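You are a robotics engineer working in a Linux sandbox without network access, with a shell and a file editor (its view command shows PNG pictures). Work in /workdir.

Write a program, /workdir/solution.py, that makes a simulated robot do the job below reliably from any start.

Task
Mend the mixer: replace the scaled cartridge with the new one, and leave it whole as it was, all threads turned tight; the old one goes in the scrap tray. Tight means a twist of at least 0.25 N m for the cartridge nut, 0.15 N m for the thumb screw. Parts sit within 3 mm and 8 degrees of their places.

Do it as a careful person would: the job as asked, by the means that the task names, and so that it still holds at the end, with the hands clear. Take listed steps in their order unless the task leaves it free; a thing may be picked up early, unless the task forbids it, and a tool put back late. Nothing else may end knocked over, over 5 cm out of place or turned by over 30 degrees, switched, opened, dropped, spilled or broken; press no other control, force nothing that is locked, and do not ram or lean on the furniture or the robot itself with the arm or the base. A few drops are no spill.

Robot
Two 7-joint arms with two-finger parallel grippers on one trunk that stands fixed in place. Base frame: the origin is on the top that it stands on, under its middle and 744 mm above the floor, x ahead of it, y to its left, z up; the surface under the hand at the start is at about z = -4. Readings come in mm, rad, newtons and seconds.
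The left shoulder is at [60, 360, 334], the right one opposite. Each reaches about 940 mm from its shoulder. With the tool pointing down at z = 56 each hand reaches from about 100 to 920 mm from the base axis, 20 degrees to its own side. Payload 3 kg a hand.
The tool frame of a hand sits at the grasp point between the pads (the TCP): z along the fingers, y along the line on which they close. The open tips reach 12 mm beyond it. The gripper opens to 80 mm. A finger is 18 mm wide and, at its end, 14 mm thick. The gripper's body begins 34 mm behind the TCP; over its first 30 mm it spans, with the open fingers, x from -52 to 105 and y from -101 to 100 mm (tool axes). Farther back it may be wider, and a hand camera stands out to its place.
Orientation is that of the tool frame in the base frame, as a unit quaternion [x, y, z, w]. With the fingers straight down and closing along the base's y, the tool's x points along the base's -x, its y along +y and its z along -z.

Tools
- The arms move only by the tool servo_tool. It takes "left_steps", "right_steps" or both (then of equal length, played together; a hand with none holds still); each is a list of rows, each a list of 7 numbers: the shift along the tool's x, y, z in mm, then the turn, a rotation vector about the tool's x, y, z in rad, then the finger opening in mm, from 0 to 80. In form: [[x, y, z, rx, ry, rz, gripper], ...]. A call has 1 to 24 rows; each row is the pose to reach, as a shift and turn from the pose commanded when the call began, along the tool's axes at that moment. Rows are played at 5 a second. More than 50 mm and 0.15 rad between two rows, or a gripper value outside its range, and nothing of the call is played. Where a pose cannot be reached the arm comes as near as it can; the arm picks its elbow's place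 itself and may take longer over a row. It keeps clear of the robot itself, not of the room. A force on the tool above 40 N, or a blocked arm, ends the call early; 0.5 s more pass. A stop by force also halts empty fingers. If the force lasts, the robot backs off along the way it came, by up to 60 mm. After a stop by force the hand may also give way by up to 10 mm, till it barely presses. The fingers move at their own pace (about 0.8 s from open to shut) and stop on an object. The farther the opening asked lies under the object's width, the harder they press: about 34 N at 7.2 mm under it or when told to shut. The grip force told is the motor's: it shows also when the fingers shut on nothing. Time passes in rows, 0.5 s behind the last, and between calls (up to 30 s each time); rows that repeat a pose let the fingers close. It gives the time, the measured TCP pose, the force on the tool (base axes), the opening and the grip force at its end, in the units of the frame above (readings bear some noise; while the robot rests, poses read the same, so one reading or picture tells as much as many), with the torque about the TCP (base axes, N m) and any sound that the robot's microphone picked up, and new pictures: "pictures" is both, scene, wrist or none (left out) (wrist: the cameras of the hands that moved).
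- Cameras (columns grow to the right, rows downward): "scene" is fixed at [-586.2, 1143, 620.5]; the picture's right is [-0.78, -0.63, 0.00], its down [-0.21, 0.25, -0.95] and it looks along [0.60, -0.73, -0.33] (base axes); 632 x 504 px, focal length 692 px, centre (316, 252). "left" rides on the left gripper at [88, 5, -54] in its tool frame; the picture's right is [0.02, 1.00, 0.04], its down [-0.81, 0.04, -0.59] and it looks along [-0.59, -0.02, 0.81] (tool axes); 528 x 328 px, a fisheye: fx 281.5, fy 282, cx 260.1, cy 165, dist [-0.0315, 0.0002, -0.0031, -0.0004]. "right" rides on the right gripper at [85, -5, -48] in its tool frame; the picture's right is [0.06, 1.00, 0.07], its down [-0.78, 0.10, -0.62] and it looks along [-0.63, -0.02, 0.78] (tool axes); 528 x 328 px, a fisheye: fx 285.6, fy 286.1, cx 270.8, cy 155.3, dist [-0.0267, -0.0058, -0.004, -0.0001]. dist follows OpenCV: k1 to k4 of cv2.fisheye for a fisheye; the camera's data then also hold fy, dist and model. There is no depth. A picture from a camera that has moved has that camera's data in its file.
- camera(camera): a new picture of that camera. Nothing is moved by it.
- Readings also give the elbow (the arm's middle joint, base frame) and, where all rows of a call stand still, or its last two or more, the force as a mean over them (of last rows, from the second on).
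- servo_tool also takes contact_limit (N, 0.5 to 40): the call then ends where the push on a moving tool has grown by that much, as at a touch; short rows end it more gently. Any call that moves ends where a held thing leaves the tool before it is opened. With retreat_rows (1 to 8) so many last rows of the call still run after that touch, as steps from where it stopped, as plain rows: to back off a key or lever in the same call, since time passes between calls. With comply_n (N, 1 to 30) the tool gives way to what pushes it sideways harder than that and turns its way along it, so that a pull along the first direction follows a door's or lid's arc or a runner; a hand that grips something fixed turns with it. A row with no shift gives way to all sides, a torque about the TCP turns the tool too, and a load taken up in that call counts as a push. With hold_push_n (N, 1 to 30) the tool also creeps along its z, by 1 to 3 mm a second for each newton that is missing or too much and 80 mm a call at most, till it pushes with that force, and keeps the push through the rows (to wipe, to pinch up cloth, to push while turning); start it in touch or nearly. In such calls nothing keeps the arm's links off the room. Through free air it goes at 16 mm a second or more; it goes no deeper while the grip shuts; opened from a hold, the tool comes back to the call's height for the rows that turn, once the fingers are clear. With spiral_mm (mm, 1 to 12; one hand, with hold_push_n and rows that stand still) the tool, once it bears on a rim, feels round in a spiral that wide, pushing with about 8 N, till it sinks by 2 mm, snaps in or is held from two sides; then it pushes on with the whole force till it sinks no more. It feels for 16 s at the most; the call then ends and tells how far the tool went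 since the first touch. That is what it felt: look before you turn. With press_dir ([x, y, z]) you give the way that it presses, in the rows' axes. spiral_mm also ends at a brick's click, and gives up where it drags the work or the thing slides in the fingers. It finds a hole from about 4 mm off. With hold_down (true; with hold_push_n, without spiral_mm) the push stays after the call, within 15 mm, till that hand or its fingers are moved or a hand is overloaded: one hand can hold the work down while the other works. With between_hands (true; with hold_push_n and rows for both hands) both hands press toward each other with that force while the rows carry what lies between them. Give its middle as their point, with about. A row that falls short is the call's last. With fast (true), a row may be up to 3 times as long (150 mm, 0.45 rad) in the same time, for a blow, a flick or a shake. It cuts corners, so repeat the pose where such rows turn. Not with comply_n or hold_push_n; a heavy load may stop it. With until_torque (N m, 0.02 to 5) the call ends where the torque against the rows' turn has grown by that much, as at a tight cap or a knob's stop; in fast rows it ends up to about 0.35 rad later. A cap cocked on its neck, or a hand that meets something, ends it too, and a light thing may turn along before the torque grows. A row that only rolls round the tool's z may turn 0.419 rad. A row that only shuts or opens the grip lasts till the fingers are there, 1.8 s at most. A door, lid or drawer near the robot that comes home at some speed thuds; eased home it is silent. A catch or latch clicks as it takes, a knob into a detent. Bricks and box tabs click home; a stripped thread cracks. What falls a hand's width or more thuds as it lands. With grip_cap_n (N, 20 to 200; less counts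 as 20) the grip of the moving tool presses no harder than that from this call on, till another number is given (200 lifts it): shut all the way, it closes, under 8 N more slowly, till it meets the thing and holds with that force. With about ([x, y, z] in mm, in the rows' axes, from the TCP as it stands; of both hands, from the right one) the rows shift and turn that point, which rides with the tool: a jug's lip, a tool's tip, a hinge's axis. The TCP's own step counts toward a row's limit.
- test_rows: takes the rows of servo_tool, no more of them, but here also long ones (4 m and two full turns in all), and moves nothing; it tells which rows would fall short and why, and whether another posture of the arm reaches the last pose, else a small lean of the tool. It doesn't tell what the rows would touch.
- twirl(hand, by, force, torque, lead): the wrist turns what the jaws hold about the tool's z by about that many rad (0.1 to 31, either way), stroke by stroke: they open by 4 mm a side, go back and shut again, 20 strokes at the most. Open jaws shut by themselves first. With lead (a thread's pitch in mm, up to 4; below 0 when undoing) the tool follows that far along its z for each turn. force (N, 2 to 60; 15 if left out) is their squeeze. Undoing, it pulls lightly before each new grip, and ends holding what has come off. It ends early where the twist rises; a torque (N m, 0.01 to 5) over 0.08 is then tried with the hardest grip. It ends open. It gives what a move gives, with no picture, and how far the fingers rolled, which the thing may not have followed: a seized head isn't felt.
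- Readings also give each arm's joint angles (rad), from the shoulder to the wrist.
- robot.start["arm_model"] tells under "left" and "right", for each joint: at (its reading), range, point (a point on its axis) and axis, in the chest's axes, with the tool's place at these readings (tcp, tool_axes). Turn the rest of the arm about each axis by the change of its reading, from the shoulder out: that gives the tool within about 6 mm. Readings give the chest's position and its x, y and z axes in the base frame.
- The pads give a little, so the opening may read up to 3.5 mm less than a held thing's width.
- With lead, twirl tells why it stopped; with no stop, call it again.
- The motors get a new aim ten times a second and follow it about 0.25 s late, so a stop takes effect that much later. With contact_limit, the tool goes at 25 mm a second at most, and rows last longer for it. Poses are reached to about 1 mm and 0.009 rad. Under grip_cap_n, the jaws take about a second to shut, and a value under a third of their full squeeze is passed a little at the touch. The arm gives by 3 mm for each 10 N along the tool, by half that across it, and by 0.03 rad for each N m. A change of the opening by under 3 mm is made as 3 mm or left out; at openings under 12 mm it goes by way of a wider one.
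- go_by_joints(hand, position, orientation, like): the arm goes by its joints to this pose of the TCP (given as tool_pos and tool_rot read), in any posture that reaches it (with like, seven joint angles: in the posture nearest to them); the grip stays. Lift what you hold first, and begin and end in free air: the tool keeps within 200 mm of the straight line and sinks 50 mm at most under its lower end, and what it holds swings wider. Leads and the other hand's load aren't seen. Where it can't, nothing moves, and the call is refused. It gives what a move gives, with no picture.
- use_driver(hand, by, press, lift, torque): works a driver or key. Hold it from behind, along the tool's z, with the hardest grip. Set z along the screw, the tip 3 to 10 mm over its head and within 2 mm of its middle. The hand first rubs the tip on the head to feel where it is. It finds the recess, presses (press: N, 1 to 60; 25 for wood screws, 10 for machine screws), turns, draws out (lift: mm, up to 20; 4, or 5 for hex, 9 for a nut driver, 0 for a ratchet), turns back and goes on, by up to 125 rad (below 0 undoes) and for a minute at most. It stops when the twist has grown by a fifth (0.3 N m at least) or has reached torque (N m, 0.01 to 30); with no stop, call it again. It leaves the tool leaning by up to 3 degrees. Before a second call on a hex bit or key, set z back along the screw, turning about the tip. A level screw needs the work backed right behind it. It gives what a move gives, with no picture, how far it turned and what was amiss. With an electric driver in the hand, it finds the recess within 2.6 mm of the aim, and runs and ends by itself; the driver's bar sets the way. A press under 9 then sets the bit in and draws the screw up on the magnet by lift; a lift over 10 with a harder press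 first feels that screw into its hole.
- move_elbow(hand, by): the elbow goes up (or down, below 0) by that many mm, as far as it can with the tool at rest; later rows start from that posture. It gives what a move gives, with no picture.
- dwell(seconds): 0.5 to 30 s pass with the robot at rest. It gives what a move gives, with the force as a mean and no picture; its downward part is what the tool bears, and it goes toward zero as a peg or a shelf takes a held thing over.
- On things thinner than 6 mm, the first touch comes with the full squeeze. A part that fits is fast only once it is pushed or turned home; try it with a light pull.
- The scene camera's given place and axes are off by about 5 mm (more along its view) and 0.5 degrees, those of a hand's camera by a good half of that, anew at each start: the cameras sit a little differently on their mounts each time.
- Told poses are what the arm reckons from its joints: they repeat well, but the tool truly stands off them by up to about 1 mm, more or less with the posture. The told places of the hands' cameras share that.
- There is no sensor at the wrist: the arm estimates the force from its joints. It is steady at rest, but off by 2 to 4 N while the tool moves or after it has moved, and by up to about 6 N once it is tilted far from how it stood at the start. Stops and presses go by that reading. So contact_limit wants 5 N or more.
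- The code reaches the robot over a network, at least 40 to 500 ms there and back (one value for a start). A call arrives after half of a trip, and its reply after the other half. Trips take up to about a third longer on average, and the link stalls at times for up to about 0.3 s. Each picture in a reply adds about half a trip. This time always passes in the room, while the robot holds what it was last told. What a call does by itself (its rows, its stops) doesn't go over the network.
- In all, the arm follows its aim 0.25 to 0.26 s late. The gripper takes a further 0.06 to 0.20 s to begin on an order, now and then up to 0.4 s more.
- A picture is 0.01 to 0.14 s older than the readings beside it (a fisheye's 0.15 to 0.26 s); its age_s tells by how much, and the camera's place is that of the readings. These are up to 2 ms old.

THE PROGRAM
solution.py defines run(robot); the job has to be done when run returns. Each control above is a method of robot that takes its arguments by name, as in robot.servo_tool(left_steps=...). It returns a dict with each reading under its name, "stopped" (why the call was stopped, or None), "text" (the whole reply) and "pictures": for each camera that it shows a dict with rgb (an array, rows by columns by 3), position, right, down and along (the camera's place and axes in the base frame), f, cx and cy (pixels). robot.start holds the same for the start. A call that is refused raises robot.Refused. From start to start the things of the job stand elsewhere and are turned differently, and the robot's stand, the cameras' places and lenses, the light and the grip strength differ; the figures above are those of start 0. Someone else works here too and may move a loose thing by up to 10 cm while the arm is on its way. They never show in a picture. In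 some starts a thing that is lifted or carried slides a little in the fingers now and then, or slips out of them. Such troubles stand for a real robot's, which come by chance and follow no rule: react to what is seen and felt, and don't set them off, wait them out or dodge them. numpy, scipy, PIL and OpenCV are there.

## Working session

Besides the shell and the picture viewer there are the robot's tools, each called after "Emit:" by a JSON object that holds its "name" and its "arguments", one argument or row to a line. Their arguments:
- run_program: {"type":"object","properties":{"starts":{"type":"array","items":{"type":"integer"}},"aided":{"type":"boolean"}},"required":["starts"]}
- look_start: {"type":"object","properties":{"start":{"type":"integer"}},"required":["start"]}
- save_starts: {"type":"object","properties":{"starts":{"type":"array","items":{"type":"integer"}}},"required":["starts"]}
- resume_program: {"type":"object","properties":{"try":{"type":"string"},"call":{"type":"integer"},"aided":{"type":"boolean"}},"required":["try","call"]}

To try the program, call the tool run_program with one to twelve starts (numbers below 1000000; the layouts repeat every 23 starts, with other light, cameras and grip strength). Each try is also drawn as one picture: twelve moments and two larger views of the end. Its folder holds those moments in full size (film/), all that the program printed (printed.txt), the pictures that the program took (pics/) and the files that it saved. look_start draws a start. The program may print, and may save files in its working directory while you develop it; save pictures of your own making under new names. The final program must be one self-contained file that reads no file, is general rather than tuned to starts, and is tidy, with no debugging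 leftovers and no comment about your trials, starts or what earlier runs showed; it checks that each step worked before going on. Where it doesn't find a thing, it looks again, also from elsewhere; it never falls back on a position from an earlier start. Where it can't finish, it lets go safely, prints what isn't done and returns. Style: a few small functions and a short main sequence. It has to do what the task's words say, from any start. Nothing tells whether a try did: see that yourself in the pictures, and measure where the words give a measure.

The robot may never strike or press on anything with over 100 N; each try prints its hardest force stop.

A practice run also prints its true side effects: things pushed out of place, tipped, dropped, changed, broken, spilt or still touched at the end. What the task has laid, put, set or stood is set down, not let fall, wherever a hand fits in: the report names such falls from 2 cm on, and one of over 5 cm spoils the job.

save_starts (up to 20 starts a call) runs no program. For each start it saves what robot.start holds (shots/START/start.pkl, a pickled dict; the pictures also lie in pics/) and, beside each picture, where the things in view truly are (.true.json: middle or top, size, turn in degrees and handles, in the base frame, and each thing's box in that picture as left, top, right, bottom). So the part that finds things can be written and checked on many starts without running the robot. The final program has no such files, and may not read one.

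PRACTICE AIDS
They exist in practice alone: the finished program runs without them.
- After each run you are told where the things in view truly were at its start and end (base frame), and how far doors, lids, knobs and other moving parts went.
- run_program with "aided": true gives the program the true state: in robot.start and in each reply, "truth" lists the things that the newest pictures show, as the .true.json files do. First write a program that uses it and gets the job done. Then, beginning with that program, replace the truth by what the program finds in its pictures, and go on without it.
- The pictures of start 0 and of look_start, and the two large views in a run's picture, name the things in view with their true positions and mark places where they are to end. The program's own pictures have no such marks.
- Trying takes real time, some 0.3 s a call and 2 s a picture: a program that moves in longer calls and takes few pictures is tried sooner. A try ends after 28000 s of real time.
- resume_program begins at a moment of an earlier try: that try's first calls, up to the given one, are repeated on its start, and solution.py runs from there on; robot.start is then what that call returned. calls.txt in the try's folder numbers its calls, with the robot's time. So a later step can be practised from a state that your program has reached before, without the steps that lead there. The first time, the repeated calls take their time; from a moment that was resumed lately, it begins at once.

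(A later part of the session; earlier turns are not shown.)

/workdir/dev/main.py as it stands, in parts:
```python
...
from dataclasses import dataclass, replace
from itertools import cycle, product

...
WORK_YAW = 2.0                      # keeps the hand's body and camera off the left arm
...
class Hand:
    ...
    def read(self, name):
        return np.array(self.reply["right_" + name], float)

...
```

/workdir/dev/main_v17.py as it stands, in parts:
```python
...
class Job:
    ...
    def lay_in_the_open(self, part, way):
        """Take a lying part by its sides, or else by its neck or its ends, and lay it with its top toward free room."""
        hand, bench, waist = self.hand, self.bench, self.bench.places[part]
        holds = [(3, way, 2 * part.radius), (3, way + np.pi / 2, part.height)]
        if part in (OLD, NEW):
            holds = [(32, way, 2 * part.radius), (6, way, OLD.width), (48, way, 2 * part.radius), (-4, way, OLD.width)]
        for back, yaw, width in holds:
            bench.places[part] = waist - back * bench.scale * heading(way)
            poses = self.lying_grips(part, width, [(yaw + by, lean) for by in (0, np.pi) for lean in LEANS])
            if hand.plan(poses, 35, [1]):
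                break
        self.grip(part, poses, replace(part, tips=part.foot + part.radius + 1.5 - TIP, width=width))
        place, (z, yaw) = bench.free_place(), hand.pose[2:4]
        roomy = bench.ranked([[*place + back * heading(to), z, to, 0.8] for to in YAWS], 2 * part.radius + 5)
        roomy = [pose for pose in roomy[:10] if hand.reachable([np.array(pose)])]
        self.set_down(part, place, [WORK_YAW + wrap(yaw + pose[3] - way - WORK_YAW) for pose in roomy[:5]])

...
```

```bash
cd /workdir; sed -n 420,1010p dev/main.py
```

```text
    def picture(self):
        hand = self.hand
        picture = dict(hand.robot.camera(camera="right")["pictures"]["right"])
        fingertips = project(picture, hand.pos + hand.axes @ [12, 0, TIP])[1]
        picture["position"] = picture["position"] + hand.axes @ self.mount_error
        picture["log"] = np.log(cv2.GaussianBlur(np.float32(picture["rgb"]), (0, 0), 0.8) + 8)
        picture["limits"], picture["hand"] = (picture["rgb"].shape[1] - 30, fingertips), hand.axes
        return picture

    def look(self, point, yaw=None):
        """A picture with the camera at a point, or as little over it as will do."""
        poses = [[*np.add(point, [0, 0, up]) - tool_axes(y, LOOK_LEAN) @ self.mount, y, LOOK_LEAN]
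                 for up in (0, 60, 120, 180) for y in (YAWS[:-5:2] if yaw is None else [yaw])]
        self.hand.approach(self.ranked(poses) if yaw is None else poses, margins=[10])
        self.hand.jaws(80)
        return self.picture()

    def survey(self):
        """Map the bare table and the leaflet, and find the tray and roughly the mixer and the new cartridge."""
        shift = next(self.shifts)
        self.spots = [(np.add(point, shift), yaw) for point, yaw in SURVEY]
        self.pictures = [self.look(*spot) for spot in self.spots]
        views = [Map(picture, HUB, self.table, 500, 4) for picture in self.pictures]
        self.floor = floor = views[0]
        clear = np.max([v.depth(v.shown & (abs(v.slopes(3)).max(-1) < 0.012)) for v in views], 0)
        patches = ndimage.label(clear > 40)[0]
        self.bare = floor.depth(patches != np.bincount(patches[(patches > 0) & (floor.away(HUB) < 200)]).argmax()) < 45
        self.wall = floor.xy[self.bare, 0].max()
        self.colour = np.median(floor.colour[self.bare & floor.shown], 0)
        self.tray = best(map(self.tray_match, self.pictures))
        tops = [Map(p, p["position"], self.level(SCREW.top), 300, 1.5) for p in self.pictures]
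        self.axis = best(view.peak(round_contrast(view, SCREW, 1.0)) for view in tops)
        self.places[NEW] = best(view.peak(score) for view, score in (self.likeness(p, NEW) for p in self.pictures))
        self.leaflet = self.leaflet_heights(views)

    def leaflet_heights(self, views):
        """A height map, with a margin, of what is large, stands behind the mixer and leans back from its foot."""
        floor, x = self.floor, self.floor.xy[..., 0]
        table = np.any([view.shown & (np.ptp(view.colour - self.colour, axis=-1) < 0.1) for view in views], 0)
        table = ndimage.binary_opening(table, iterations=2) | self.bare | (floor.away(self.tray) < 100)
        covered = ~table & (x > self.axis[0] + 80)
        large = covered & (floor.depth(floor.depth(covered) < 35) < 45)
        foot = ndimage.minimum_filter(np.where(large, x, x.max()).min(0), 30)
        return ndimage.maximum_filter(np.where(large, np.minimum(10 + 2.6 * (x - foot), 280), -50), 7)

    def fouls(self, pose):
        """Whether the hand would meet the leaflet, or the wrist the mixer or the wall behind the table."""
        if self.leaflet is None:
            return False
        axes = tool_axes(*pose[3:])
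        hand = pose[:3] + BODY @ axes.T
        cells = np.int32((hand[:, :2] - self.floor.xy[0, 0]) / self.floor.step + 0.5).clip(0, len(self.leaflet) - 1)
        return (np.any(hand[:, 2] < self.leaflet[tuple(cells.T)]) or pose[0] - 400 * axes[0, 2] > self.wall - 60
                or np.linalg.norm(wrist_joint(pose) - [*self.axis, self.level(NEW.top)], axis=1).min() < 60)

    def likeness(self, picture, part, known=()):
        """A map of the table, and how like a part each place is: in colour, or for the handle like its screw."""
        view = Map(picture, HUB, self.level(min(part.height, 35) + 12 * (part is HANDLE)), 480, 1.5)
        view.leave_out(known)
        if part is HANDLE:
            return view, round_contrast(view, part, self.scale)
        return view, ndimage.gaussian_filter(self.tint(view, part), 6 / view.step)

    def tint(self, view, part):
        """By how much each place has the part's colour; a grey part is a little less blue than the table."""
        if part.tint == LIGHT:
            return (0.3 - abs((view.colour - self.colour) @ BLUE + 0.3)).clip(0) * view.shown
        return (view.colour @ part.tint - max(self.colour @ part.tint, 0)).clip(0, 1) * view.shown

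    def tray_match(self, picture):
        view = Map(picture, HUB, self.table + 15, 450, 3)
        yellow = ndimage.binary_fill_holes(view.shown & ((view.colour - self.colour) @ YELLOW > 0.5))
        return view.peak(ndimage.gaussian_filter(view.depth(yellow), 3))

    def find_tray(self):
        for view in [((*self.tray, 400), None), *SURVEY]:
            size, place = self.tray_match(self.look(*view))
            if size > 36:
                self.tray = place
                return place
        raise Trouble("the scrap tray is not in sight")

    def find(self, part, place, z):
        """The middle of the top, at height z, of a part that stands near a place, with the picture; or None."""
        for up in (140, 150, 200):
            picture = self.look((*place, z + up))
            view = Map(picture, place, z, 60, 1)
            contrast, seen = view.peak(round_contrast(view, part, self.scale))
            if contrast > 0.15 and np.linalg.norm(seen - place) < 8:
                return middle(picture, seen, z, self.scale * max(part.width / 2 + 3, 17)), picture
            if contrast <= 0.05 and part in (OLD, NEW):     # seen askew, the stem hides the neck
                contrast, seen = view.peak(ndimage.gaussian_filter(self.tint(view, part), 6) * (view.away(place) < 35))
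            if contrast > 0.05:
                place = seen
        return None

    def search(self, part):
        """Seek a part all over the table, leaving out the known things and what was like it in the survey."""
        known, scores = self.mixer(PARTS) + self.loose(set(self.places) - {part}), []
        for spot, before in zip(self.spots, self.pictures):
            view, score = self.likeness(self.look(*spot), part, known)
            if part is not NEW:
                view, usual = self.likeness(before, part)
                score = (score - ndimage.maximum_filter(usual, 7).clip(0)).clip(0) * view.shown
            scores.append(score)
        score, place = view.peak(np.linalg.norm(scores, axis=0))
        if score < 0.1:
            raise Trouble("it is not in sight")
        self.places[part] = place

    def find_lying(self, part):
        """Find the place two thirds up a part that lies on its side; give the direction of its top."""
        place, steps, (length, radius) = self.places[part], part.shape[:2], part.shape[0]
        picture = self.look((*place, self.level(150 + part.height)))
        view = Map(picture, place, self.level(radius), 90, 1)
        tint, near = self.tint(view, part), view.away(place) < 30
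        grid, matches = np.mgrid[-75:76, -75:76].transpose(1, 2, 0) / self.scale, []
        for way in np.radians(np.arange(0, 360, 3)):
            along, across = grid @ heading(way) + length / 2, abs(grid @ heading(way + np.pi / 2))
            shape = np.any([(along > 0) & (along < top) & (across < side) for top, side in steps], 0)
            border = ndimage.binary_dilation(shape, iterations=7) & ~shape & (along < 65)
            score, place = view.peak(cv2.filter2D(tint, -1, shape / shape.sum() - border / border.sum()) * near)
            matches.append((score, (place, way)))
        place, way = best(matches)

        def texture(end):
            """How much the flutes of the nut's top, or the facets of the shroud's, show at one end."""
            along, across = np.mgrid[-5:0:0.5, -0.85 * radius:0.85 * radius:0.5]
            xy = np.dstack([along + part.height - length / 2, across]) @ [heading(end), heading(end + np.pi / 2)]
            colour, _ = sample(picture, place + self.scale * xy, self.level(radius + (radius**2 - across**2) ** 0.5))
            return abs(np.diff(ndimage.gaussian_filter(colour.mean(-1), 1), 2)).mean()

        if part in (NUT, SHROUD):
            way = max(way, way + np.pi, key=texture)
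        self.places[part] = place + (2 / 3 * part.height - length / 2) * self.scale * heading(way)
        return way

    def lever_angle(self, picture, hub, z):
        return bar_angle(picture, hub, z, np.array([27, 65]) * self.scale, np.array([6, 13]) * self.scale)

    def drums(self, part, place, foot):
        """A part as upright drums: place, radius, foot, top."""
        drums = [(place, radius, 0, top) for top, radius in part.shape]
        if part is HANDLE:
            drums += [(place + d * heading(self.lever + self.turned[part]), 11, 11, 20) for d in range(15, 95, 15)]
        return [(at, radius * self.scale, self.level(foot + low), self.level(foot + top))
                for at, radius, low, top in drums]

    def mixer(self, parts):
        drums = [(self.axis, 24, self.table, self.level(RIM))]
        drums += [(self.axis + d * heading(self.lever), 14, *map(self.level, SPOUT)) for d in range(30, 125, 15)]
        return drums + [drum for part in parts for drum in self.drums(part, self.axis, part.foot)]

    def loose(self, parts):
        return [drum for part in parts for drum in self.drums(part, self.places[part], 0)]

    def obstacles(self):
        parts, tray = set(PARTS) - {self.hand.load}, (self.tray, 70, self.table, self.table + 28)
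        return [tray, *self.mixer(parts - set(self.places)), *self.loose(parts & set(self.places))]

    def headroom(self, pose):
        """The least height of a pose at which the hand and its load pass clear of the known things."""
        (places, radii, _, tops), hang = map(np.array, zip(*self.obstacles())), self.hand.hang
        lever = heading(self.lever + self.turned[HANDLE] + pose[3])
        load = [[*d * lever, -hang] for d in range(0, 80 if self.hand.load is HANDLE else 1, 25)]
        points = np.vstack([BODY @ tool_axes(*pose[3:]).T, load])
        aside = np.linalg.norm(pose[:2] + points[:, None, :2] - places, axis=-1) - radii - 20
        aside[len(BODY):] -= 30
        return max((tops + 14 - points[:, 2:] - 2.5 * aside.clip(0)).max(), self.table + hang + 25)

    def ranked(self, poses, width=0.0):
        """The poses at which the hand has room, wide open or round a part of that width; the best first."""
        (places, radii, _, tops), costs = map(np.array, zip(*self.obstacles())), []
        opening, room = (width * self.scale + SLACK, 2) if width else (80, 15)
        shape = np.vstack([BODY, *((FINGER + [0, opening / 2, 0]) * [1, side, 1] for side in (-1, 1))])
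        for pose in np.array(poses, float):
            hand, apart = pose[:3] + shape @ tool_axes(*pose[3:]).T, np.linalg.norm(places - pose[:2], axis=-1)
            gaps = np.maximum(np.linalg.norm(hand[:, None, :2] - places, axis=-1) - radii, hand[:, 2:] - tops)
            if width:       # the part itself is not in the way, and the fingers may go into the tray
                gaps[:, apart < 1] = gaps[len(BODY):, apart < radii - 20] = np.inf
            gap = min(gaps.min(), hand[:len(BODY), 2].min() - self.table, 10 + 2 * room)
            reach = wrist_from(HUB, pose) + 6 * max(STRETCH - wrist_from(RIGHT_BASE, pose), 0)
            strain = 0.1 * abs(pose[3] - WORK_YAW) + abs(pose[4]) + (reach + pose[2]) / 300
            costs.append((room + 3) / gap + strain if gap > room and not self.fouls(pose) else np.inf)
        return [poses[k] for k in np.argsort(costs) if costs[k] < np.inf]

    def grips(self, part, place, z, lean, *choices):
        """The poses that have room round a part, for one choice of yaws after the other."""
        return [pose for yaws in choices for pose in self.ranked([[*place, z, yaw, lean] for yaw in yaws], part.width)]

    def free_place(self):
        """A place on the bare table with room for the hand, near the mixer."""
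        floor = self.floor
        keep_off = [(RIGHT_BASE, STRETCH - 80), (LEFT_BASE, 280), (self.tray, 90), (self.axis, 110)]
        keep_off += [(place + (place - self.axis) / 2, -25) for place in self.places.values()]
        apart = np.min([floor.away(place) - radius for place, radius, *_ in self.obstacles() + keep_off], 0)
        room = np.minimum(floor.depth(self.bare | (floor.away(self.tray) < 130)), 140) + 2 * np.minimum(apart, 80)
        return floor.peak(room * (floor.away(RIGHT_BASE) < 700) - 0.1 * floor.away(self.axis))[1]


class Job:
    """The steps of the repair. Each can be begun again after trouble."""

    def __init__(self, robot):
        self.hand = Hand(robot)
        self.bench = Bench(self.hand)

    def at_mixer(self, height, yaw=WORK_YAW, lean=0.0):
        """The pose on the mixer's axis with the fingertips at a nominal height."""
        return np.array([*self.bench.axis, self.bench.level(height) + TIP, yaw, lean])

    def seat(self, part):
        """The pose that holds a loose part on the mixer: on the stem's flats, or beside the lever."""
        yaw = {HANDLE: self.bench.lever - 0.5, NEW: self.bench.lever - np.pi / 2}.get(part, WORK_YAW)
        return raised(self.at_mixer(part.tips, yaw), THREAD_TURNS * part.pitch)

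    def release(self, by=SLACK):
        self.hand.jaws(self.hand.read("opening") + by)
        if self.hand.load:
            self.bench.turned[self.hand.load] += self.hand.pose[3]
        self.hand.load = None

    def shut_on(self, part, squeeze=200):
        self.hand.held = self.hand.jaws(0, squeeze)
        if not -3 < self.hand.held - part.width * self.bench.scale < part.spread:
            raise Trouble("the fingers did not find the part")

    def straddle(self, poses, width):
        """Bring the open fingers down round a part, at the first of the poses that can be reached."""
        self.hand.jaws(width * self.bench.scale + SLACK)
        pose = self.hand.approach(poses, 35)
        for force in (10, 13):
            if self.hand.pos[2] > pose[2] + 2:
                self.hand.move(pose, step=4, contact_limit=force)
        if self.hand.pos[2] > pose[2] + 10:
            raise Trouble("the fingers met something")

    def grip(self, part, poses, hold=None):
        """Take a part at the first of the poses that can be reached, by its own hold or by another."""
        hold = hold or part
        self.straddle(poses, hold.width)
        self.shut_on(hold, 28 if part in (SHROUD, RING) else 200)
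        self.hand.load, self.hand.hang = part, (hold.tips - hold.foot) * self.bench.scale + TIP
        self.bench.turned[part] -= self.hand.pose[3]

    def set_down(self, part, place=None, yaws=(), lean=None):
        """Stand the carried part at a place, or else at a free one; if possible at one of the yaws."""
        hand, bench = self.hand, self.bench
        place = bench.free_place() if place is None else place
        lean = hand.pose[4] if lean is None else lean
        as_fitted = [WORK_YAW - np.clip(wrap(bench.turned[part] + WORK_YAW), -2, 2)] if part is HANDLE else []
< truncated lines 253-282 >
...ind(SCREW, self.bench.axis, self.bench.level(SCREW.top))
        if not sight:
            raise Trouble("the mixer is not in sight")
        return sight

    def measure(self, part):
        """Find the mixer by its screw; feel the table, the mixer's size and its axis, and true the camera."""
        hand, bench = self.hand, self.bench
        bench.survey()
        bench.table = self.touch(np.array([*bench.free_place(), bench.table + TIP, WORK_YAW, 0]), 20)
        bench.axis = self.see_screw()[0]
        bench.scale = (self.touch(self.at_mixer(part.top), 25) - bench.table) / part.top
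        hand.travel = bench.level(part.top) + 42
        seen, picture = self.see_screw()
        bench.lever = bench.lever_angle(picture, seen, bench.level(HANDLE.top))
        self.straddle([self.at_mixer(part.tips)], part.width)
        for side in (-1, 1, -1, 1):
            hand.roll(WORK_YAW + side * 0.7)
            hand.move(self.at_mixer(part.tips, hand.pose[3]))
            self.shut_on(part)
            across = hand.axes[:2, 1]
            bench.axis = bench.axis + across * ((hand.pos[:2] - bench.axis) @ across)
            self.release()
        hand.roll(WORK_YAW)
        error = picture["hand"].T @ [*bench.axis - seen, 0]
        bench.mount_error += error
        for picture in bench.pictures:
            picture["position"] += picture["hand"] @ error

    def strokes(self, part, way):
        """Grip a threaded part anew for each stroke, out (way 1) or in (-1); give the yaw to turn to."""
        hand, turns, home = self.hand, 0.0, self.at_mixer(part.tips)
        self.straddle([raised(home, 3)], part.width)
        begin, end = hand.roll_range(home)[::way]
        while turns < 2.5 * THREAD_TURNS and begin != end:
            out = min(turns, THREAD_TURNS) if way > 0 else max(THREAD_TURNS - turns, 0)
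            hand.move([*raised(home, out * part.pitch)[:3], hand.pose[3], 0], step=20)
            hand.roll(begin)
            self.shut_on(part)
            yield end
            turns += max(abs(hand.pose[3] - begin) / (2 * np.pi), 0.2)
        raise Trouble("the thread does not come to its end")

    def unscrew(self, part):
        """Turn a part out until it follows a light pull, and leave it standing on its thread."""
        hand = self.hand
        for yaw in self.strokes(part, 1):
            hand.roll(yaw)
            before = hand.pos[2]
            hand.rise(4)
            free = hand.pos[2] > before + 2
            hand.rise(-4)
            self.release(12)
            if free:
                return hand.roll(WORK_YAW)

    def tighten(self, part):
        """Turn a part in until the twist that the fingers hold against it shows that it is tight."""
        hand, firm = self.hand, 0
        for yaw in self.strokes(part, -1):
            hand.rise(-2)
            hand.roll(yaw + 0.25, pace=0.2, until_torque=part.tight + 0.12)
            hand.roll(hand.pose[3] - 0.15, pace=0.03)
            twist = hand.read("wrist_torque")[2]
            self.release(12)
            firm += twist - hand.read("wrist_torque")[2] > 1.15 * part.tight
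            if firm == 2:
                break
        hand.roll(WORK_YAW)
        if abs(self.feel(part)) > 2:
            raise Trouble("it is tight short of its place")

    def take_off(self, part):
        """Lift a part off the mixer and stand it on the table."""
        if part not in self.bench.places:
            self.grip(part, [self.seat(part)])
            self.set_down(part)

    def stand_up(self, part):
        """Stand a lying part up by leaning the hand; where that cannot be done, lay it in the open."""
        hand, bench, way = self.hand, self.bench, self.bench.find_lying(part)
        hold, swing_by = (OLD, np.pi / 2) if part in (OLD, NEW) else (part, 1.22)
        poses = self.lying_grips(part, hold.width, [(way, 0.8), (way + np.pi, 0.8 - swing_by)])
        if not hand.plan(poses, 35, [20]):
            return self.lay_in_the_open(part, way)
        self.grip(part, poses, hold)
        hand.hang = bench.scale * heading(swing_by) @ [part.radius, 2 / 3 * part.height]
        self.set_down(part, lean=hand.pose[4] - swing_by * np.cos(hand.pose[3] - way))

    def lay_in_the_open(self, part, way):
        """Take a lying part by its sides, or else by its neck or its ends, and lay it with its top toward free room."""
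        hand, bench, waist = self.hand, self.bench, self.bench.places[part]
        holds = [(3, way, 2 * part.radius), (3, way + np.pi / 2, part.height)]
        if part in (OLD, NEW):
            holds = [(32, way, 2 * part.radius), (6, way, OLD.width), (48, way, 2 * part.radius), (-4, way, OLD.width)]
        for skew, (back, yaw, width) in product((0, 0.3, -0.3, 0.6, -0.6), holds):    # the jaws turn it into line
            bench.places[part] = waist - back * bench.scale * heading(way)
            poses = self.lying_grips(part, width, [(yaw + skew + by, lean) for by in (0, np.pi) for lean in LEANS])
            if hand.plan(poses, 35, [1]):
                break
        self.grip(part, poses, replace(part, tips=part.foot + part.radius + 1.5 - TIP, width=width))
        place, (z, yaw) = bench.free_place(), hand.pose[2:4]
        roomy = bench.ranked([[*place + back * heading(to), z, to, 0.8] for to in YAWS], 2 * part.radius + 5)
        roomy = [pose for pose in roomy[:10] if hand.reachable([np.array(pose)])]
        self.set_down(part, place, [WORK_YAW + wrap(yaw + pose[3] - way - skew - WORK_YAW) for pose in roomy[:5]])

    def stand_in_the_open(self, part):
        """Take a standing part any way round, and set it down in free room, turned toward an easy fitting grip."""
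        bench, (hold, period) = self.bench, (OLD, np.pi) if part is NEW else (part, 2 * np.pi)
        z = bench.level(max(hold.tips - hold.foot, 4)) + TIP
        poses = [[*bench.places[part], z, yaw, lean] for yaw in YAWS for lean in LEANS]
        self.grip(part, bench.ranked(poses, hold.width), hold)
        awry = wrap(self.seat(part)[3] + bench.turned[part], period)
        self.set_down(part, yaws=[WORK_YAW - np.clip(awry, -0.7, 0.7)])

    def lying_grips(self, part, width, turns):
        place = *self.bench.places[part], self.bench.level(part.radius + 1.5)
        return self.bench.ranked([[*place, WORK_YAW + wrap(yaw - WORK_YAW), lean] for yaw, lean in turns], width)

    def fitting_grips(self, part, place, picture, lean):
        """Grips on a standing part with which it goes on the mixer turned the right way."""
        bench = self.bench
        top, z = bench.level(part.height), bench.level(part.tips - part.foot) + TIP
        if part is NEW:
            flats = wrap(bar_angle(picture, place, top, (-5, 5), np.array([3.3, 6.3]) * bench.scale), np.pi)
            bench.turned[part] = flats - self.seat(part)[3]
            return bench.grips(part, place, z, lean, [flats, flats + np.pi])
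        if part is HANDLE:
            bench.turned[part] = bench.lever_angle(picture, place, top) - bench.lever
        yaw = 1.8 + wrap(self.seat(part)[3] + bench.turned[part] - 1.8)
        return bench.grips(part, place, z, lean, [yaw], [] if part is HANDLE else YAWS)

    def fetch(self, part, lean=0.0):
        """Find a part on the table and lift it upright; from a cramped place it is first moved into the open."""
        bench = self.bench
        top = bench.level(part.height) + 12 * (part is HANDLE)
        for _ in range(5):
            sight = bench.find(part, bench.places[part], top)
            if not sight:
                bench.search(part)
                sight = bench.find(part, bench.places[part], top)
            if not sight and part not in (HANDLE, RING):
                self.stand_up(part)
                continue
            if sight:
                bench.places[part] = sight[0]
                if plan := self.hand.plan(self.fitting_grips(part, *sight, lean), 35, [20, 6]):
                    return self.grip(part, plan[:1])
            self.stand_in_the_open(part)
        raise Trouble("it cannot be taken up")

    def scrap(self, part):
        """Draw the old cartridge and stand it in the tray, leaning the hand if the tray asks for it."""
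        bench = self.bench
        for _ in range(3):
            tray = bench.find_tray()
            if part in bench.places and np.linalg.norm(bench.places[part] - tray) < 10:
                return
            lean = np.clip((np.linalg.norm(tray - RIGHT_BASE) - STRETCH) / 170, -0.65, 0)
            if part in bench.places:
                self.fetch(part, lean)
            else:
                self.grip(part, bench.ranked([self.at_mixer(part.tips, yaw, lean) for yaw in YAWS], part.width))
            self.set_down(part, tray)
        raise Trouble("it is not in the tray")

    def refit(self, part):
        """Bring a part to the mixer, lower it to its place and press it home."""
        hand, pose = self.hand, self.seat(part)
        if part in self.bench.places:
            self.fetch(part)
            hand.approach([pose], self.bench.level(RIM if part is NEW else NEW.top) + hand.hang + 6 - pose[2])
            self.put_on(pose, 22 if part is NEW else 10, 13)
            del self.bench.places[part]
        if not self.press_home(part):
            raise Trouble("it is not in its place")

    def put_on(self, pose, push, leeway):
        """Lower the held part to its place and let go; feel round for the way if it is stopped too high."""
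        hand = self.hand
        if hand.lower(pose, push) > leeway:
            hand.play([[0, 0, 0, 0, 0, 0, 0]] * 2, hold_push_n=10, spiral_mm=4)
            hand.resync()
            if hand.lower(np.array([*hand.pose[:2], *pose[2:]]), push) > leeway:
                raise Trouble("it does not go on")
        self.release()

    def centre_screw(self):
        """If the screw is caught in the handle beside its hole, twist it free and put it in."""
        hand, bench, pose = self.hand, self.bench, self.seat(SCREW)
        for _ in range(3):
            sight = bench.find(SCREW, bench.axis, bench.level(NEW.top + SCREW.height))
            if not sight or not 2 < np.linalg.norm(sight[0] - bench.axis) < 14:
                return
            self.straddle([pose + [*sight[0] - bench.axis, 5, 0, 0]], SCREW.width)
            self.shut_on(SCREW)
            for side in (-1.4, 1.4, 0) * 5:
                hand.rise(0.9)
                hand.roll(WORK_YAW + side)
            hand.move(raised(pose, 18), step=4)
            self.put_on(pose, 8, 2.5)
        raise Trouble("the screw does not go into its hole")

    def press_home(self, part):
        """Press a part down and tell whether it is in place; one that is caught is set on anew or lifted off."""
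        hand, hold = self.hand, OLD if part is NEW else part
        if part is HANDLE:
            self.centre_screw()
        for twist in (0, 0.8, -0.8):
            high = self.feel(part)
            proud = min(high - THREAD_TURNS * part.pitch, OLD.top - part.foot)
            if proud < 3.5:
                return high > -2.5
            if part is HANDLE and high > 18:
                self.level_handle()
            else:
                self.grip(part, [raised(self.seat(hold), proud) + [0, 0, 0, twist, 0]], replace(hold, spread=12))
            if part in (HANDLE, OLD, NEW):
                self.set_down(part)
                return False
            hand.move(raised(self.at_mixer(part.tips, hand.pose[3]), proud + 14), step=4)
            hand.lower(self.at_mixer(part.tips, hand.pose[3]))
            self.release()
        raise Trouble("it stays askew")

    def level_handle(self):
        """Take the handle where it has tipped over between the stem and the spout, and hold it level."""
        hand, bench = self.hand, self.bench
        hub = *bench.axis + 20 * bench.scale * heading(bench.lever), bench.level(154)
        self.grip(HANDLE, [[*hub, bench.lever - np.pi, lean] for lean in (-0.2, 0)], replace(HANDLE, spread=12))
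        hand.approach([hand.pose + [0, 0, 35, by, 0.8] for by in (0, 1, 2)])

    def recover(self, part):
        """After trouble, set down what the hand carries; else let go, and find out where the part is."""
        hand, places, place = self.hand, self.bench.places, self.hand.pos[:2]
        if hand.load and abs(hand.read("opening") - hand.held) < 3:
            return self.set_down(part)
        places.pop(hand.load, None)
        self.release(25)
        if part is SCREW or part in places:
            return
        replaced = part is OLD and NEW not in places
        if (replaced or not self.press_home(part)) and part not in places:
            places[part] = place
            self.bench.search(part)

    def withdraw(self, part):
        """Put down whatever the hand still holds, and lift it clear."""
        hand = self.hand
        if hand.load:
            with suppress(FellShort):
                hand.rise(min(self.bench.headroom(hand.pose) - hand.pose[2], 0))
            hand.lower(raised(hand.pose, self.bench.table + hand.hang - hand.pose[2]))
            self.bench.places[part] = hand.pos[:2]
        self.release(25)
        hand.move(backed(hand.pose, hand.travel - 22))

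    def attempt(self, step, part):
        """Try a step a few times; tell whether it worked."""
        for action in [step, self.recover] * 5:
            try:
                if action == step and self.hand.load:
                    self.withdraw(part)
                action(part)
                if action == step:
                    return True
            except (Trouble, self.hand.robot.Refused) as trouble:
                print(f"{action.__name__} {part.name}: {trouble}")
        return False


def park_left_arm(robot):
    """Fold the left arm, swing it out to its side and stretch it there, which frees the room over the mixer."""
    start = -robot.start["left_joint angles"][0]
    stops = [(a, 380, 511, -0.55, 2.15, 1.54) for a in np.linspace(start, 1.85, int(abs(1.85 - start) / 1.2) + 2)]
    for angle, reach, z, shoulder, elbow, wrist in [*stops, (1.85, 603, 577, 0.25, 1.1, 1.79)]:
        joints = [-angle, shoulder, 0, elbow, 0, wrist, -0.5]
        with suppress(robot.Refused):
            swing(robot, "left", LEFT_BASE + reach * heading(angle), z, angle - 0.5, joints)


def run(robot):
    park_left_arm(robot)
    job = Job(robot)
    steps = [(job.measure, SCREW), (job.unscrew, SCREW), (job.take_off, HANDLE), (job.take_off, SHROUD),
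             (job.take_off, RING), (job.unscrew, NUT), (job.take_off, NUT), (job.scrap, OLD),
             (job.refit, NEW), (job.refit, NUT), (job.tighten, NUT), (job.refit, RING),
             (job.refit, SHROUD), (job.refit, HANDLE), (job.tighten, SCREW), (job.scrap, OLD)]
    while steps and (job.attempt(*steps[0]) or (steps[0] in steps[1:] and OLD in job.bench.places)):
        steps.pop(0)
    if steps:
        job.attempt(job.withdraw, steps[0][1])
        print("Not done:", ", ".join(f"{step.__name__} {part.name}" for step, part in steps))
```

```bash
cd /workdir; sed -n 664,705p dev/main.py; cat /tmp/f.py; cat dev/res.py
```

```text
        self.bench.turned[part] -= self.hand.pose[3]

    def set_down(self, part, place=None, yaws=(), lean=None):
        """Stand the carried part at a place, or else at a free one; if possible at one of the yaws."""
        hand, bench = self.hand, self.bench
        place = bench.free_place() if place is None else place
        lean = hand.pose[4] if lean is None else lean
        as_fitted = [WORK_YAW - np.clip(wrap(bench.turned[part] + WORK_YAW), -2, 2)] if part is HANDLE else []
        poses = bench.grips(part, place, bench.table + hand.hang, lean, as_fitted, yaws, YAWS)
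        if not -7 < hand.lower(hand.approach(poses, 15)) < 14:
            raise Trouble("it does not come to rest where it should")
        bench.places[part] = place
        self.release()
        hand.rise(50)

    def touch(self, pose, over):
        """The height of what lies under the shut fingertips, within some way of a pose."""
        self.hand.approach([pose], over)
        self.hand.jaws(0)
        self.hand.lower(raised(pose, -over))
        height = self.hand.pos[2] - TIP
        self.hand.rise(20)
        if height < pose[2] - TIP - over:
            raise Trouble("there is nothing to touch")
        return height

    def feel(self, part):
        """Press on the part's place with the fingertips, firmly on a push fit; tell how far too high it stands."""
        pose = self.hand.approach([self.at_mixer(part.top)], 30)
        self.hand.jaws(part.core * self.bench.scale)
        high = self.hand.lower(pose)
        if part in (SHROUD, OLD, NEW) and -2.5 < high < part.height / 3:
            high = self.hand.lower(pose, 30)
        self.hand.move(raised(pose, 30))
        return high

    def see_screw(self):
        sight = self.bench.find(SCREW, self.bench.axis, self.bench.level(SCREW.top))
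        if not sight:
            raise Trouble("the mixer is not in sight")
        return sight

import sys,pickle,numpy as np,cv2
sys.path.insert(0,'/workdir/dev')
from main import *
import main
def load(f):
    s=pickle.load(open(f,'rb')); b=Bench.__new__(Bench); b.__dict__.update(s['bench'])
    P={p.name:p for p in (SCREW,*PARTS)}; b.places={P[n]:v for n,v in b.places.items()}
    for p in b.pictures: p['log']=np.log(cv2.GaussianBlur(np.float32(p["rgb"]),(0,0),0.8)+8)
    b.floor=Map(b.pictures[0],HUB,-4.0,500,4); b.turned=dict.fromkeys(PARTS,0.0)
    b.hand=type('H',(),dict(load=None,hang=0))(); return b
if __name__=='__main__':
    b=load('runs/112_start520/step09.st'); b.hand.load=NEW; print(b.free_place(), b.wall); b.places[NEW]=np.array([472,68.]); print(b.free_place()); b.hand.load=None
    for yaw in np.arange(-0.8,4.6,0.4):
        p=np.array([472,68,71,yaw,0]); print('%.1f'%yaw,bool(b.ranked([p],9)),[[int(b.fouls(p+[*m*heading(k*np.pi/2),-6,0.05*(-1)**k,0])) for k in range(4)] for m in (6,20)])
    im=np.uint8(np.clip(np.exp(np.mean([np.where(v.shown[...,None],v.colour,4) for v in [Map(p,HUB,-4.,500,4) for p in b.pictures[2:3]]],0))*1.5,0,255))
    im[b.leaflet>0]=im[b.leaflet>0]//2+np.uint8([100,0,0]); im[b.bare]=im[b.bare]//2+np.uint8([0,70,0])
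    for q in [*b.places.values(),b.axis]: cv2.circle(im,tuple(np.int32((q-b.floor.xy[0,0])/4)[::-1].tolist()),3,(255,255,255),-1)
    cv2.imwrite('/tmp/a.png',cv2.resize(im[::-1,::-1,::-1],None,fx=2.5,fy=2.5))
# usage: res.py RUN STEP [extra files...] -> solution.py ; prints call
import sys,pickle,base64,zlib
raw=open(f'/workdir/runs/{sys.argv[1]}/step{int(sys.argv[2]):02d}.st','rb').read()
s=open('/workdir/dev/main.py').read()+open('/workdir/dev/wrap.py').read()
s+='\nRESUME = pickle.loads(zlib.decompress(base64.b64decode(%r)))\n'%base64.b64encode(zlib.compress(raw))
for f in sys.argv[3:]: s+= open(f).read() if f.endswith('.py') else '\n'+f+'\n'
open('/workdir/solution.py','w').write(s)
print('call',pickle.loads(raw)['calls'])
```

```bash
cd /workdir; cp dev/main.py dev/main_v18_skew.py
python - <<'E'
s=open('dev/main.py').read()
s=s.replace("from itertools import cycle, product","from itertools import cycle")
s=s.replace("        for skew, (back, yaw, width) in product((0, 0.3, -0.3, 0.6, -0.6), holds):    # the jaws turn it into line\n","        for back, yaw, width in holds:\n")
s=s.replace("(yaw + skew + by, lean)","(yaw + by, lean)").replace("- way - skew - WORK_YAW","- way - WORK_YAW")
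open('dev/main.py','w').write(s)
E
diff dev/main_v17.py dev/main.py; cp dev/main.py dev/main_v19.py; cp dev/main.py solution.py; awk 'length>120' solution.py; grep -n "tell(\|skew,\|truth\|open(" solution.py; python -m pyflakes solution.py 2>&1 | head; python -c "import solution"; wc -l solution.py
```

```text
670,672c670,672
<         if part is HANDLE:
<             yaws = [WORK_YAW - np.clip(wrap(bench.turned[part] + WORK_YAW), -2, 2)]
<         poses = bench.grips(part, place, bench.table + hand.hang, hand.pose[4] if lean is None else lean, yaws, YAWS)
---
>         lean = hand.pose[4] if lean is None else lean
>         as_fitted = [WORK_YAW - np.clip(wrap(bench.turned[part] + WORK_YAW), -2, 2)] if part is HANDLE else []
>         poses = bench.grips(part, place, bench.table + hand.hang, lean, as_fitted, yaws, YAWS)
806a807,815
>     def stand_in_the_open(self, part):
>         """Take a standing part any way round, and set it down in free room, turned toward an easy fitting grip."""
>         bench, (hold, period) = self.bench, (OLD, np.pi) if part is NEW else (part, 2 * np.pi)
>         z = bench.level(max(hold.tips - hold.foot, 4)) + TIP
>         poses = [[*bench.places[part], z, yaw, lean] for yaw in YAWS for lean in LEANS]
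>         self.grip(part, bench.ranked(poses, hold.width), hold)
>         awry = wrap(self.seat(part)[3] + bench.turned[part], period)
>         self.set_down(part, yaws=[WORK_YAW - np.clip(awry, -0.7, 0.7)])
> 
816a826
>             bench.turned[part] = flats - self.seat(part)[3]
839,843c849
<             hold = OLD if part is NEW else part
<             z = bench.level(max(hold.tips - hold.foot, 4)) + TIP
<             poses = [[*bench.places[part], z, yaw, tilt] for yaw in YAWS for tilt in LEANS]
<             self.grip(part, bench.ranked(poses, hold.width), hold)
<             self.set_down(part)
---
>             self.stand_in_the_open(part)
511:            if contrast <= 0.05 and part in (OLD, NEW):     # seen askew, the stem hides the neck
785:            return self.lay_in_the_open(part, way)
790:    def lay_in_the_open(self, part, way):
807:    def stand_in_the_open(self, part):
849:            self.stand_in_the_open(part)
python3.13: No module named pyflakes
993 solution.py
```

Emit:
{"name": "run_program", "arguments": {
  "starts": [548,549,550,551,552,553,554,555,556,557,558,559]
}}

```text
start 548: the program ran to its end; ended at 806 s after 547 calls; force stops 0; side effects: none; picture: runs/115_start548/film.png
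truly, at the start (base frame, mm): new cartridge middle [200.0, 229.0, 36.0], turned -17.0 degrees; mixer handle middle [142.0, 129.0, 132.0], turned -104.0 degrees; tap shroud middle [172.0, 121.0, 110.0], turned -104.0 degrees; thumb screw middle [172.0, 121.0, 142.0], turned 155.0 degrees; scrap top [148.0, -117.0, -1.0], turned -96.0 degrees; leaflet middle [546.0, 356.0, 135.0], turned -115.0 degrees; screw rest middle [237.0, 449.0, 5.0], turned -126.0 degrees
truly, at the end (base frame, mm): new cartridge middle [172.0, 121.0, 96.0], turned -105.0 degrees; mixer handle middle [141.0, 129.0, 133.0], turned -105.0 degrees; tap shroud middle [172.0, 121.0, 110.0], turned -104.0 degrees; thumb screw middle [172.0, 121.0, 141.0], turned -56.0 degrees; scaled cartridge middle [149.0, -113.0, 40.0], turned -24.0 degrees; scrap top [148.0, -117.0, -1.0], turned -96.0 degrees; scrap tray middle [148.0, -117.0, 11.0], turned -96.0 degrees

start 549: the program ran to its end; ended at 1202 s after 732 calls; force stops 0; side effects: none; picture: runs/115_start549/film.png
truly, at the start (base frame, mm): new cartridge middle [244.0, 287.0, 40.0], turned -7.0 degrees; mixer handle middle [113.0, 187.0, 139.0], turned -86.0 degrees; tap shroud middle [146.0, 190.0, 117.0], turned -86.0 degrees; thumb screw middle [146.0, 190.0, 149.0], turned -167.0 degrees; scrap top [190.0, -47.0, 2.0], turned -95.0 degrees; leaflet middle [334.0, 594.0, 123.0], turned -88.0 degrees
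truly, at the end (base frame, mm): new cartridge middle [146.0, 190.0, 102.0], turned -86.0 degrees; mixer handle middle [113.0, 187.0, 140.0], turned -86.0 degrees; tap shroud middle [146.0, 190.0, 117.0], turned -86.0 degrees; thumb screw middle [146.0, 190.0, 149.0], turned 110.0 degrees; scaled cartridge middle [192.0, -40.0, 44.0], turned 6.0 degrees; scrap top [190.0, -46.0, 2.0], turned -95.0 degrees; scrap tray middle [190.0, -46.0, 13.0], turned -95.0 degrees

start 550: the program ran to its end; ended at 1129 s after 616 calls; force stops 1, the hardest at 47 N; side effects: none; picture: runs/115_start550/film.png
truly, at the start (base frame, mm): new cartridge middle [194.0, 188.0, 34.0], turned 58.0 degrees; mixer handle middle [100.0, 149.0, 130.0], turned -86.0 degrees; tap shroud middle [131.0, 151.0, 108.0], turned -86.0 degrees; leaflet middle [320.0, 477.0, 127.0], turned -89.0 degrees
truly, at the end (base frame, mm): new cartridge middle [131.0, 151.0, 94.0], turned 94.0 degrees; mixer handle middle [100.0, 149.0, 130.0], turned -86.0 degrees; tap shroud middle [131.0, 151.0, 108.0], turned -86.0 degrees; thumb screw middle [131.0, 151.0, 138.0], turned 79.0 degrees; scaled cartridge middle [174.0, -85.0, 38.0], turned -5.0 degrees; scrap tray middle [174.0, -83.0, 9.0], turned -83.0 degrees
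refit limiter ring: the fingers did not find the part

start 551: the program ran to its end; ended at 887 s after 600 calls; force stops 0; side effects: none; picture: runs/115_start551/film.png
truly, at the start (base frame, mm): new cartridge middle [269.0, 258.0, 42.0], turned 175.0 degrees; mixer handle middle [143.0, 209.0, 146.0], turned -98.0 degrees; tap shroud middle [177.0, 204.0, 122.0], turned -98.0 degrees; thumb screw middle [177.0, 204.0, 155.0], turned -98.0 degrees; scrap top [165.0, -36.0, 3.0], turned -100.0 degrees; leaflet middle [430.0, 586.0, 122.0], turned -85.0 degrees
truly, at the end (base frame, mm): new cartridge middle [177.0, 204.0, 107.0], turned 81.0 degrees; mixer handle middle [143.0, 209.0, 146.0], turned -99.0 degrees; tap shroud middle [177.0, 204.0, 122.0], turned -98.0 degrees; thumb screw middle [177.0, 204.0, 155.0], turned 5.0 degrees; scaled cartridge middle [164.0, -38.0, 46.0], turned 5.0 degrees; scrap top [165.0, -36.0, 3.0], turned -100.0 degrees; scrap tray middle [165.0, -36.0, 13.0], turned -100.0 degrees

start 552: the program ran to its end; ended at 997 s after 651 calls; force stops 0; side effects: none; picture: runs/115_start552/film.png
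truly, at the start (base frame, mm): new cartridge middle [28.0, 95.0, 38.0], turned 131.0 degrees; mixer handle middle [108.0, 166.0, 138.0], turned -93.0 degrees; tap shroud middle [140.0, 164.0, 115.0], turned -93.0 degrees; thumb screw middle [140.0, 164.0, 147.0], turned -93.0 degrees; scrap top [162.0, -64.0, 0.0], turned -108.0 degrees; leaflet middle [363.0, 435.0, 120.0], turned -81.0 degrees
truly, at the end (base frame, mm): mixer handle middle [107.0, 166.0, 138.0], turned -93.0 degrees; tap shroud middle [140.0, 164.0, 115.0], turned -93.0 degrees; thumb screw middle [140.0, 164.0, 147.0], turned 52.0 degrees; scaled cartridge middle [161.0, -64.0, 42.0], turned -1.0 degrees; scrap tray middle [162.0, -64.0, 12.0], turned -108.0 degrees

start 553: the program ran to its end; ended at 895 s after 676 calls; force stops 0; side effects: none; picture: runs/115_start553/film.png
truly, at the start (base frame, mm): new cartridge middle [163.0, 251.0, 35.0], turned 145.0 degrees; mixer handle middle [133.0, 119.0, 131.0], turned -97.0 degrees; tap shroud middle [164.0, 116.0, 110.0], turned -97.0 degrees; thumb screw middle [164.0, 116.0, 141.0], turned -140.0 degrees; leaflet middle [494.0, 370.0, 118.0], turned -109.0 degrees; screw rest middle [204.0, 420.0, 4.0], turned -144.0 degrees
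truly, at the end (base frame, mm): new cartridge middle [164.0, 116.0, 96.0], turned 84.0 degrees; mixer handle middle [132.0, 119.0, 132.0], turned -96.0 degrees; tap shroud middle [164.0, 116.0, 110.0], turned -97.0 degrees; thumb screw middle [164.0, 116.0, 141.0], turned 13.0 degrees; scaled cartridge middle [177.0, -105.0, 39.0], turned -13.0 degrees; scrap tray middle [177.0, -104.0, 9.0], turned -95.0 degrees

start 554: the program ran to its end; ended at 1092 s after 621 calls; force stops 1, the hardest at 40 N; side effects: none; picture: runs/115_start554/film.png
truly, at the start (base frame, mm): new cartridge middle [187.0, 243.0, 43.0], turned 87.0 degrees; mixer handle middle [141.0, 93.0, 150.0], turned -101.0 degrees; tap shroud middle [175.0, 87.0, 126.0], turned -101.0 degrees; thumb screw middle [175.0, 87.0, 160.0], turned 125.0 degrees; scrap top [166.0, -135.0, 2.0], turned -117.0 degrees; leaflet middle [423.0, 371.0, 121.0], turned -102.0 degrees; screw rest middle [181.0, 384.0, 8.0], turned -69.0 degrees
truly, at the end (base frame, mm): new cartridge middle [176.0, 87.0, 110.0], turned 79.0 degrees; mixer handle middle [141.0, 93.0, 150.0], turned -101.0 degrees; tap shroud middle [175.0, 87.0, 126.0], turned -100.0 degrees; thumb screw middle [175.0, 87.0, 160.0], turned 65.0 degrees; scaled cartridge middle [168.0, -136.0, 47.0], turned -21.0 degrees; scrap top [166.0, -135.0, 2.0], turned -117.0 degrees; scrap tray middle [166.0, -135.0, 13.0], turned -117.0 degrees
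refit limiter ring: the fingers did not find the part

start 555: the program ran to its end; ended at 803 s after 536 calls; force stops 0; side effects: none; picture: runs/115_start555/film.png
truly, at the start (base frame, mm): new cartridge middle [217.0, 41.0, 41.0], turned -27.0 degrees; mixer handle middle [118.0, 141.0, 148.0], turned -104.0 degrees; tap shroud middle [153.0, 133.0, 124.0], turned -104.0 degrees; thumb screw middle [153.0, 133.0, 160.0], turned -32.0 degrees; scrap top [133.0, -75.0, -1.0], turned -102.0 degrees; leaflet middle [424.0, 368.0, 119.0], turned -112.0 degrees; screw rest middle [197.0, 403.0, 22.0], turned 168.0 degrees
truly, at the end (base frame, mm): new cartridge middle [153.0, 133.0, 108.0], turned -104.0 degrees; mixer handle middle [118.0, 141.0, 149.0], turned -104.0 degrees; tap shroud middle [153.0, 133.0, 124.0], turned -103.0 degrees; thumb screw middle [153.0, 133.0, 159.0], turned -101.0 degrees; scaled cartridge middle [132.0, -76.0, 45.0], turned -23.0 degrees; scrap top [133.0, -75.0, -1.0], turned -102.0 degrees; scrap tray middle [133.0, -75.0, 10.0], turned -102.0 degrees

start 556: the program ran to its end; ended at 1089 s after 1072 calls; force stops 0; side effects: none; picture: runs/115_start556/film.png
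truly, at the start (base frame, mm): new cartridge middle [211.0, 325.0, 35.0], turned -53.0 degrees; mixer handle middle [115.0, 209.0, 139.0], turned -85.0 degrees; tap shroud middle [149.0, 212.0, 116.0], turned -85.0 degrees; thumb screw middle [149.0, 212.0, 150.0], turned 82.0 degrees; scrap top [188.0, 10.0, -5.0], turned -93.0 degrees; leaflet middle [434.0, 516.0, 123.0], turned -78.0 degrees
truly, at the end (base frame, mm): new cartridge middle [149.0, 212.0, 100.0], turned 94.0 degrees; mixer handle middle [115.0, 210.0, 140.0], turned -86.0 degrees; tap shroud middle [149.0, 212.0, 116.0], turned -85.0 degrees; thumb screw middle [149.0, 212.0, 149.0], turned 82.0 degrees; scaled cartridge middle [186.0, 11.0, 39.0], turned -84.0 degrees; scrap top [188.0, 10.0, -5.0], turned -93.0 degrees; scrap tray middle [188.0, 10.0, 7.0], turned -93.0 degrees

start 557: the program ran to its end; ended at 1179 s after 785 calls; force stops 0; side effects: none; picture: runs/115_start557/film.png
truly, at the start (base frame, mm): new cartridge middle [361.0, 203.0, 42.0], turned 14.0 degrees; mixer handle middle [107.0, 164.0, 149.0], turned -91.0 degrees; tap shroud middle [142.0, 164.0, 124.0], turned -91.0 degrees; thumb screw middle [142.0, 164.0, 159.0], turned 67.0 degrees; leaflet middle [387.0, 529.0, 128.0], turned -93.0 degrees; screw rest middle [130.0, 507.0, 7.0], turned -58.0 degrees
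truly, at the end (base frame, mm): new cartridge middle [143.0, 164.0, 109.0], turned -91.0 degrees; mixer handle middle [107.0, 165.0, 149.0], turned -91.0 degrees; tap shroud middle [142.0, 164.0, 124.0], turned -91.0 degrees; thumb screw middle [142.0, 164.0, 159.0], turned 1.0 degrees; scaled cartridge middle [135.0, -64.0, 46.0], turned 1.0 degrees; scrap tray middle [136.0, -66.0, 12.0], turned -86.0 degrees
refit cartridge nut: the held thing left the tool
refit handle: the held thing left the tool
refit handle: the held thing left the tool

start 558: the program ran to its end; ended at 1022 s after 964 calls; force stops 0; side effects: none; picture: runs/115_start558/film.png
truly, at the start (base frame, mm): new cartridge middle [238.0, 345.0, 40.0], turned -42.0 degrees; mixer handle middle [167.0, 172.0, 149.0], turned -99.0 degrees; tap shroud middle [202.0, 166.0, 124.0], turned -99.0 degrees; thumb screw middle [202.0, 166.0, 159.0], turned 2.0 degrees; scrap top [195.0, -67.0, -2.0], turned -90.0 degrees; leaflet middle [442.0, 346.0, 118.0], turned -99.0 degrees; screw rest middle [227.0, 427.0, 5.0], turned -72.0 degrees
truly, at the end (base frame, mm): new cartridge middle [202.0, 167.0, 108.0], turned -99.0 degrees; mixer handle middle [167.0, 172.0, 149.0], turned -99.0 degrees; tap shroud middle [202.0, 166.0, 124.0], turned -100.0 degrees; thumb screw middle [202.0, 166.0, 159.0], turned 72.0 degrees; scaled cartridge middle [194.0, -70.0, 44.0], turned -8.0 degrees; scrap top [195.0, -67.0, -2.0], turned -90.0 degrees; scrap tray middle [195.0, -67.0, 8.0], turned -90.0 degrees

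start 559: the program ran to its end; ended at 1152 s after 2210 calls; force stops 0; side effects: none; picture: runs/115_start559/film.png
truly, at the start (base frame, mm): new cartridge middle [26.0, 201.0, 40.0], turned 26.0 degrees; mixer handle middle [132.0, 98.0, 150.0], turned -104.0 degrees; tap shroud middle [167.0, 90.0, 125.0], turned -104.0 degrees; thumb screw middle [167.0, 90.0, 160.0], turned 38.0 degrees; scrap top [145.0, -144.0, -2.0], turned -104.0 degrees; leaflet middle [483.0, 373.0, 135.0], turned -91.0 degrees; screw rest middle [293.0, 388.0, 5.0], turned 69.0 degrees
truly, at the end (base frame, mm): new cartridge middle [167.0, 90.0, 109.0], turned 76.0 degrees; mixer handle middle [132.0, 98.0, 150.0], turned -104.0 degrees; tap shroud middle [167.0, 90.0, 125.0], turned -103.0 degrees; thumb screw middle [167.0, 90.0, 160.0], turned -121.0 degrees; scaled cartridge middle [147.0, -141.0, 44.0], turned -11.0 degrees; scrap top [145.0, -144.0, -2.0], turned -104.0 degrees; scrap tray middle [145.0, -144.0, 10.0], turned -104.0 degrees
```

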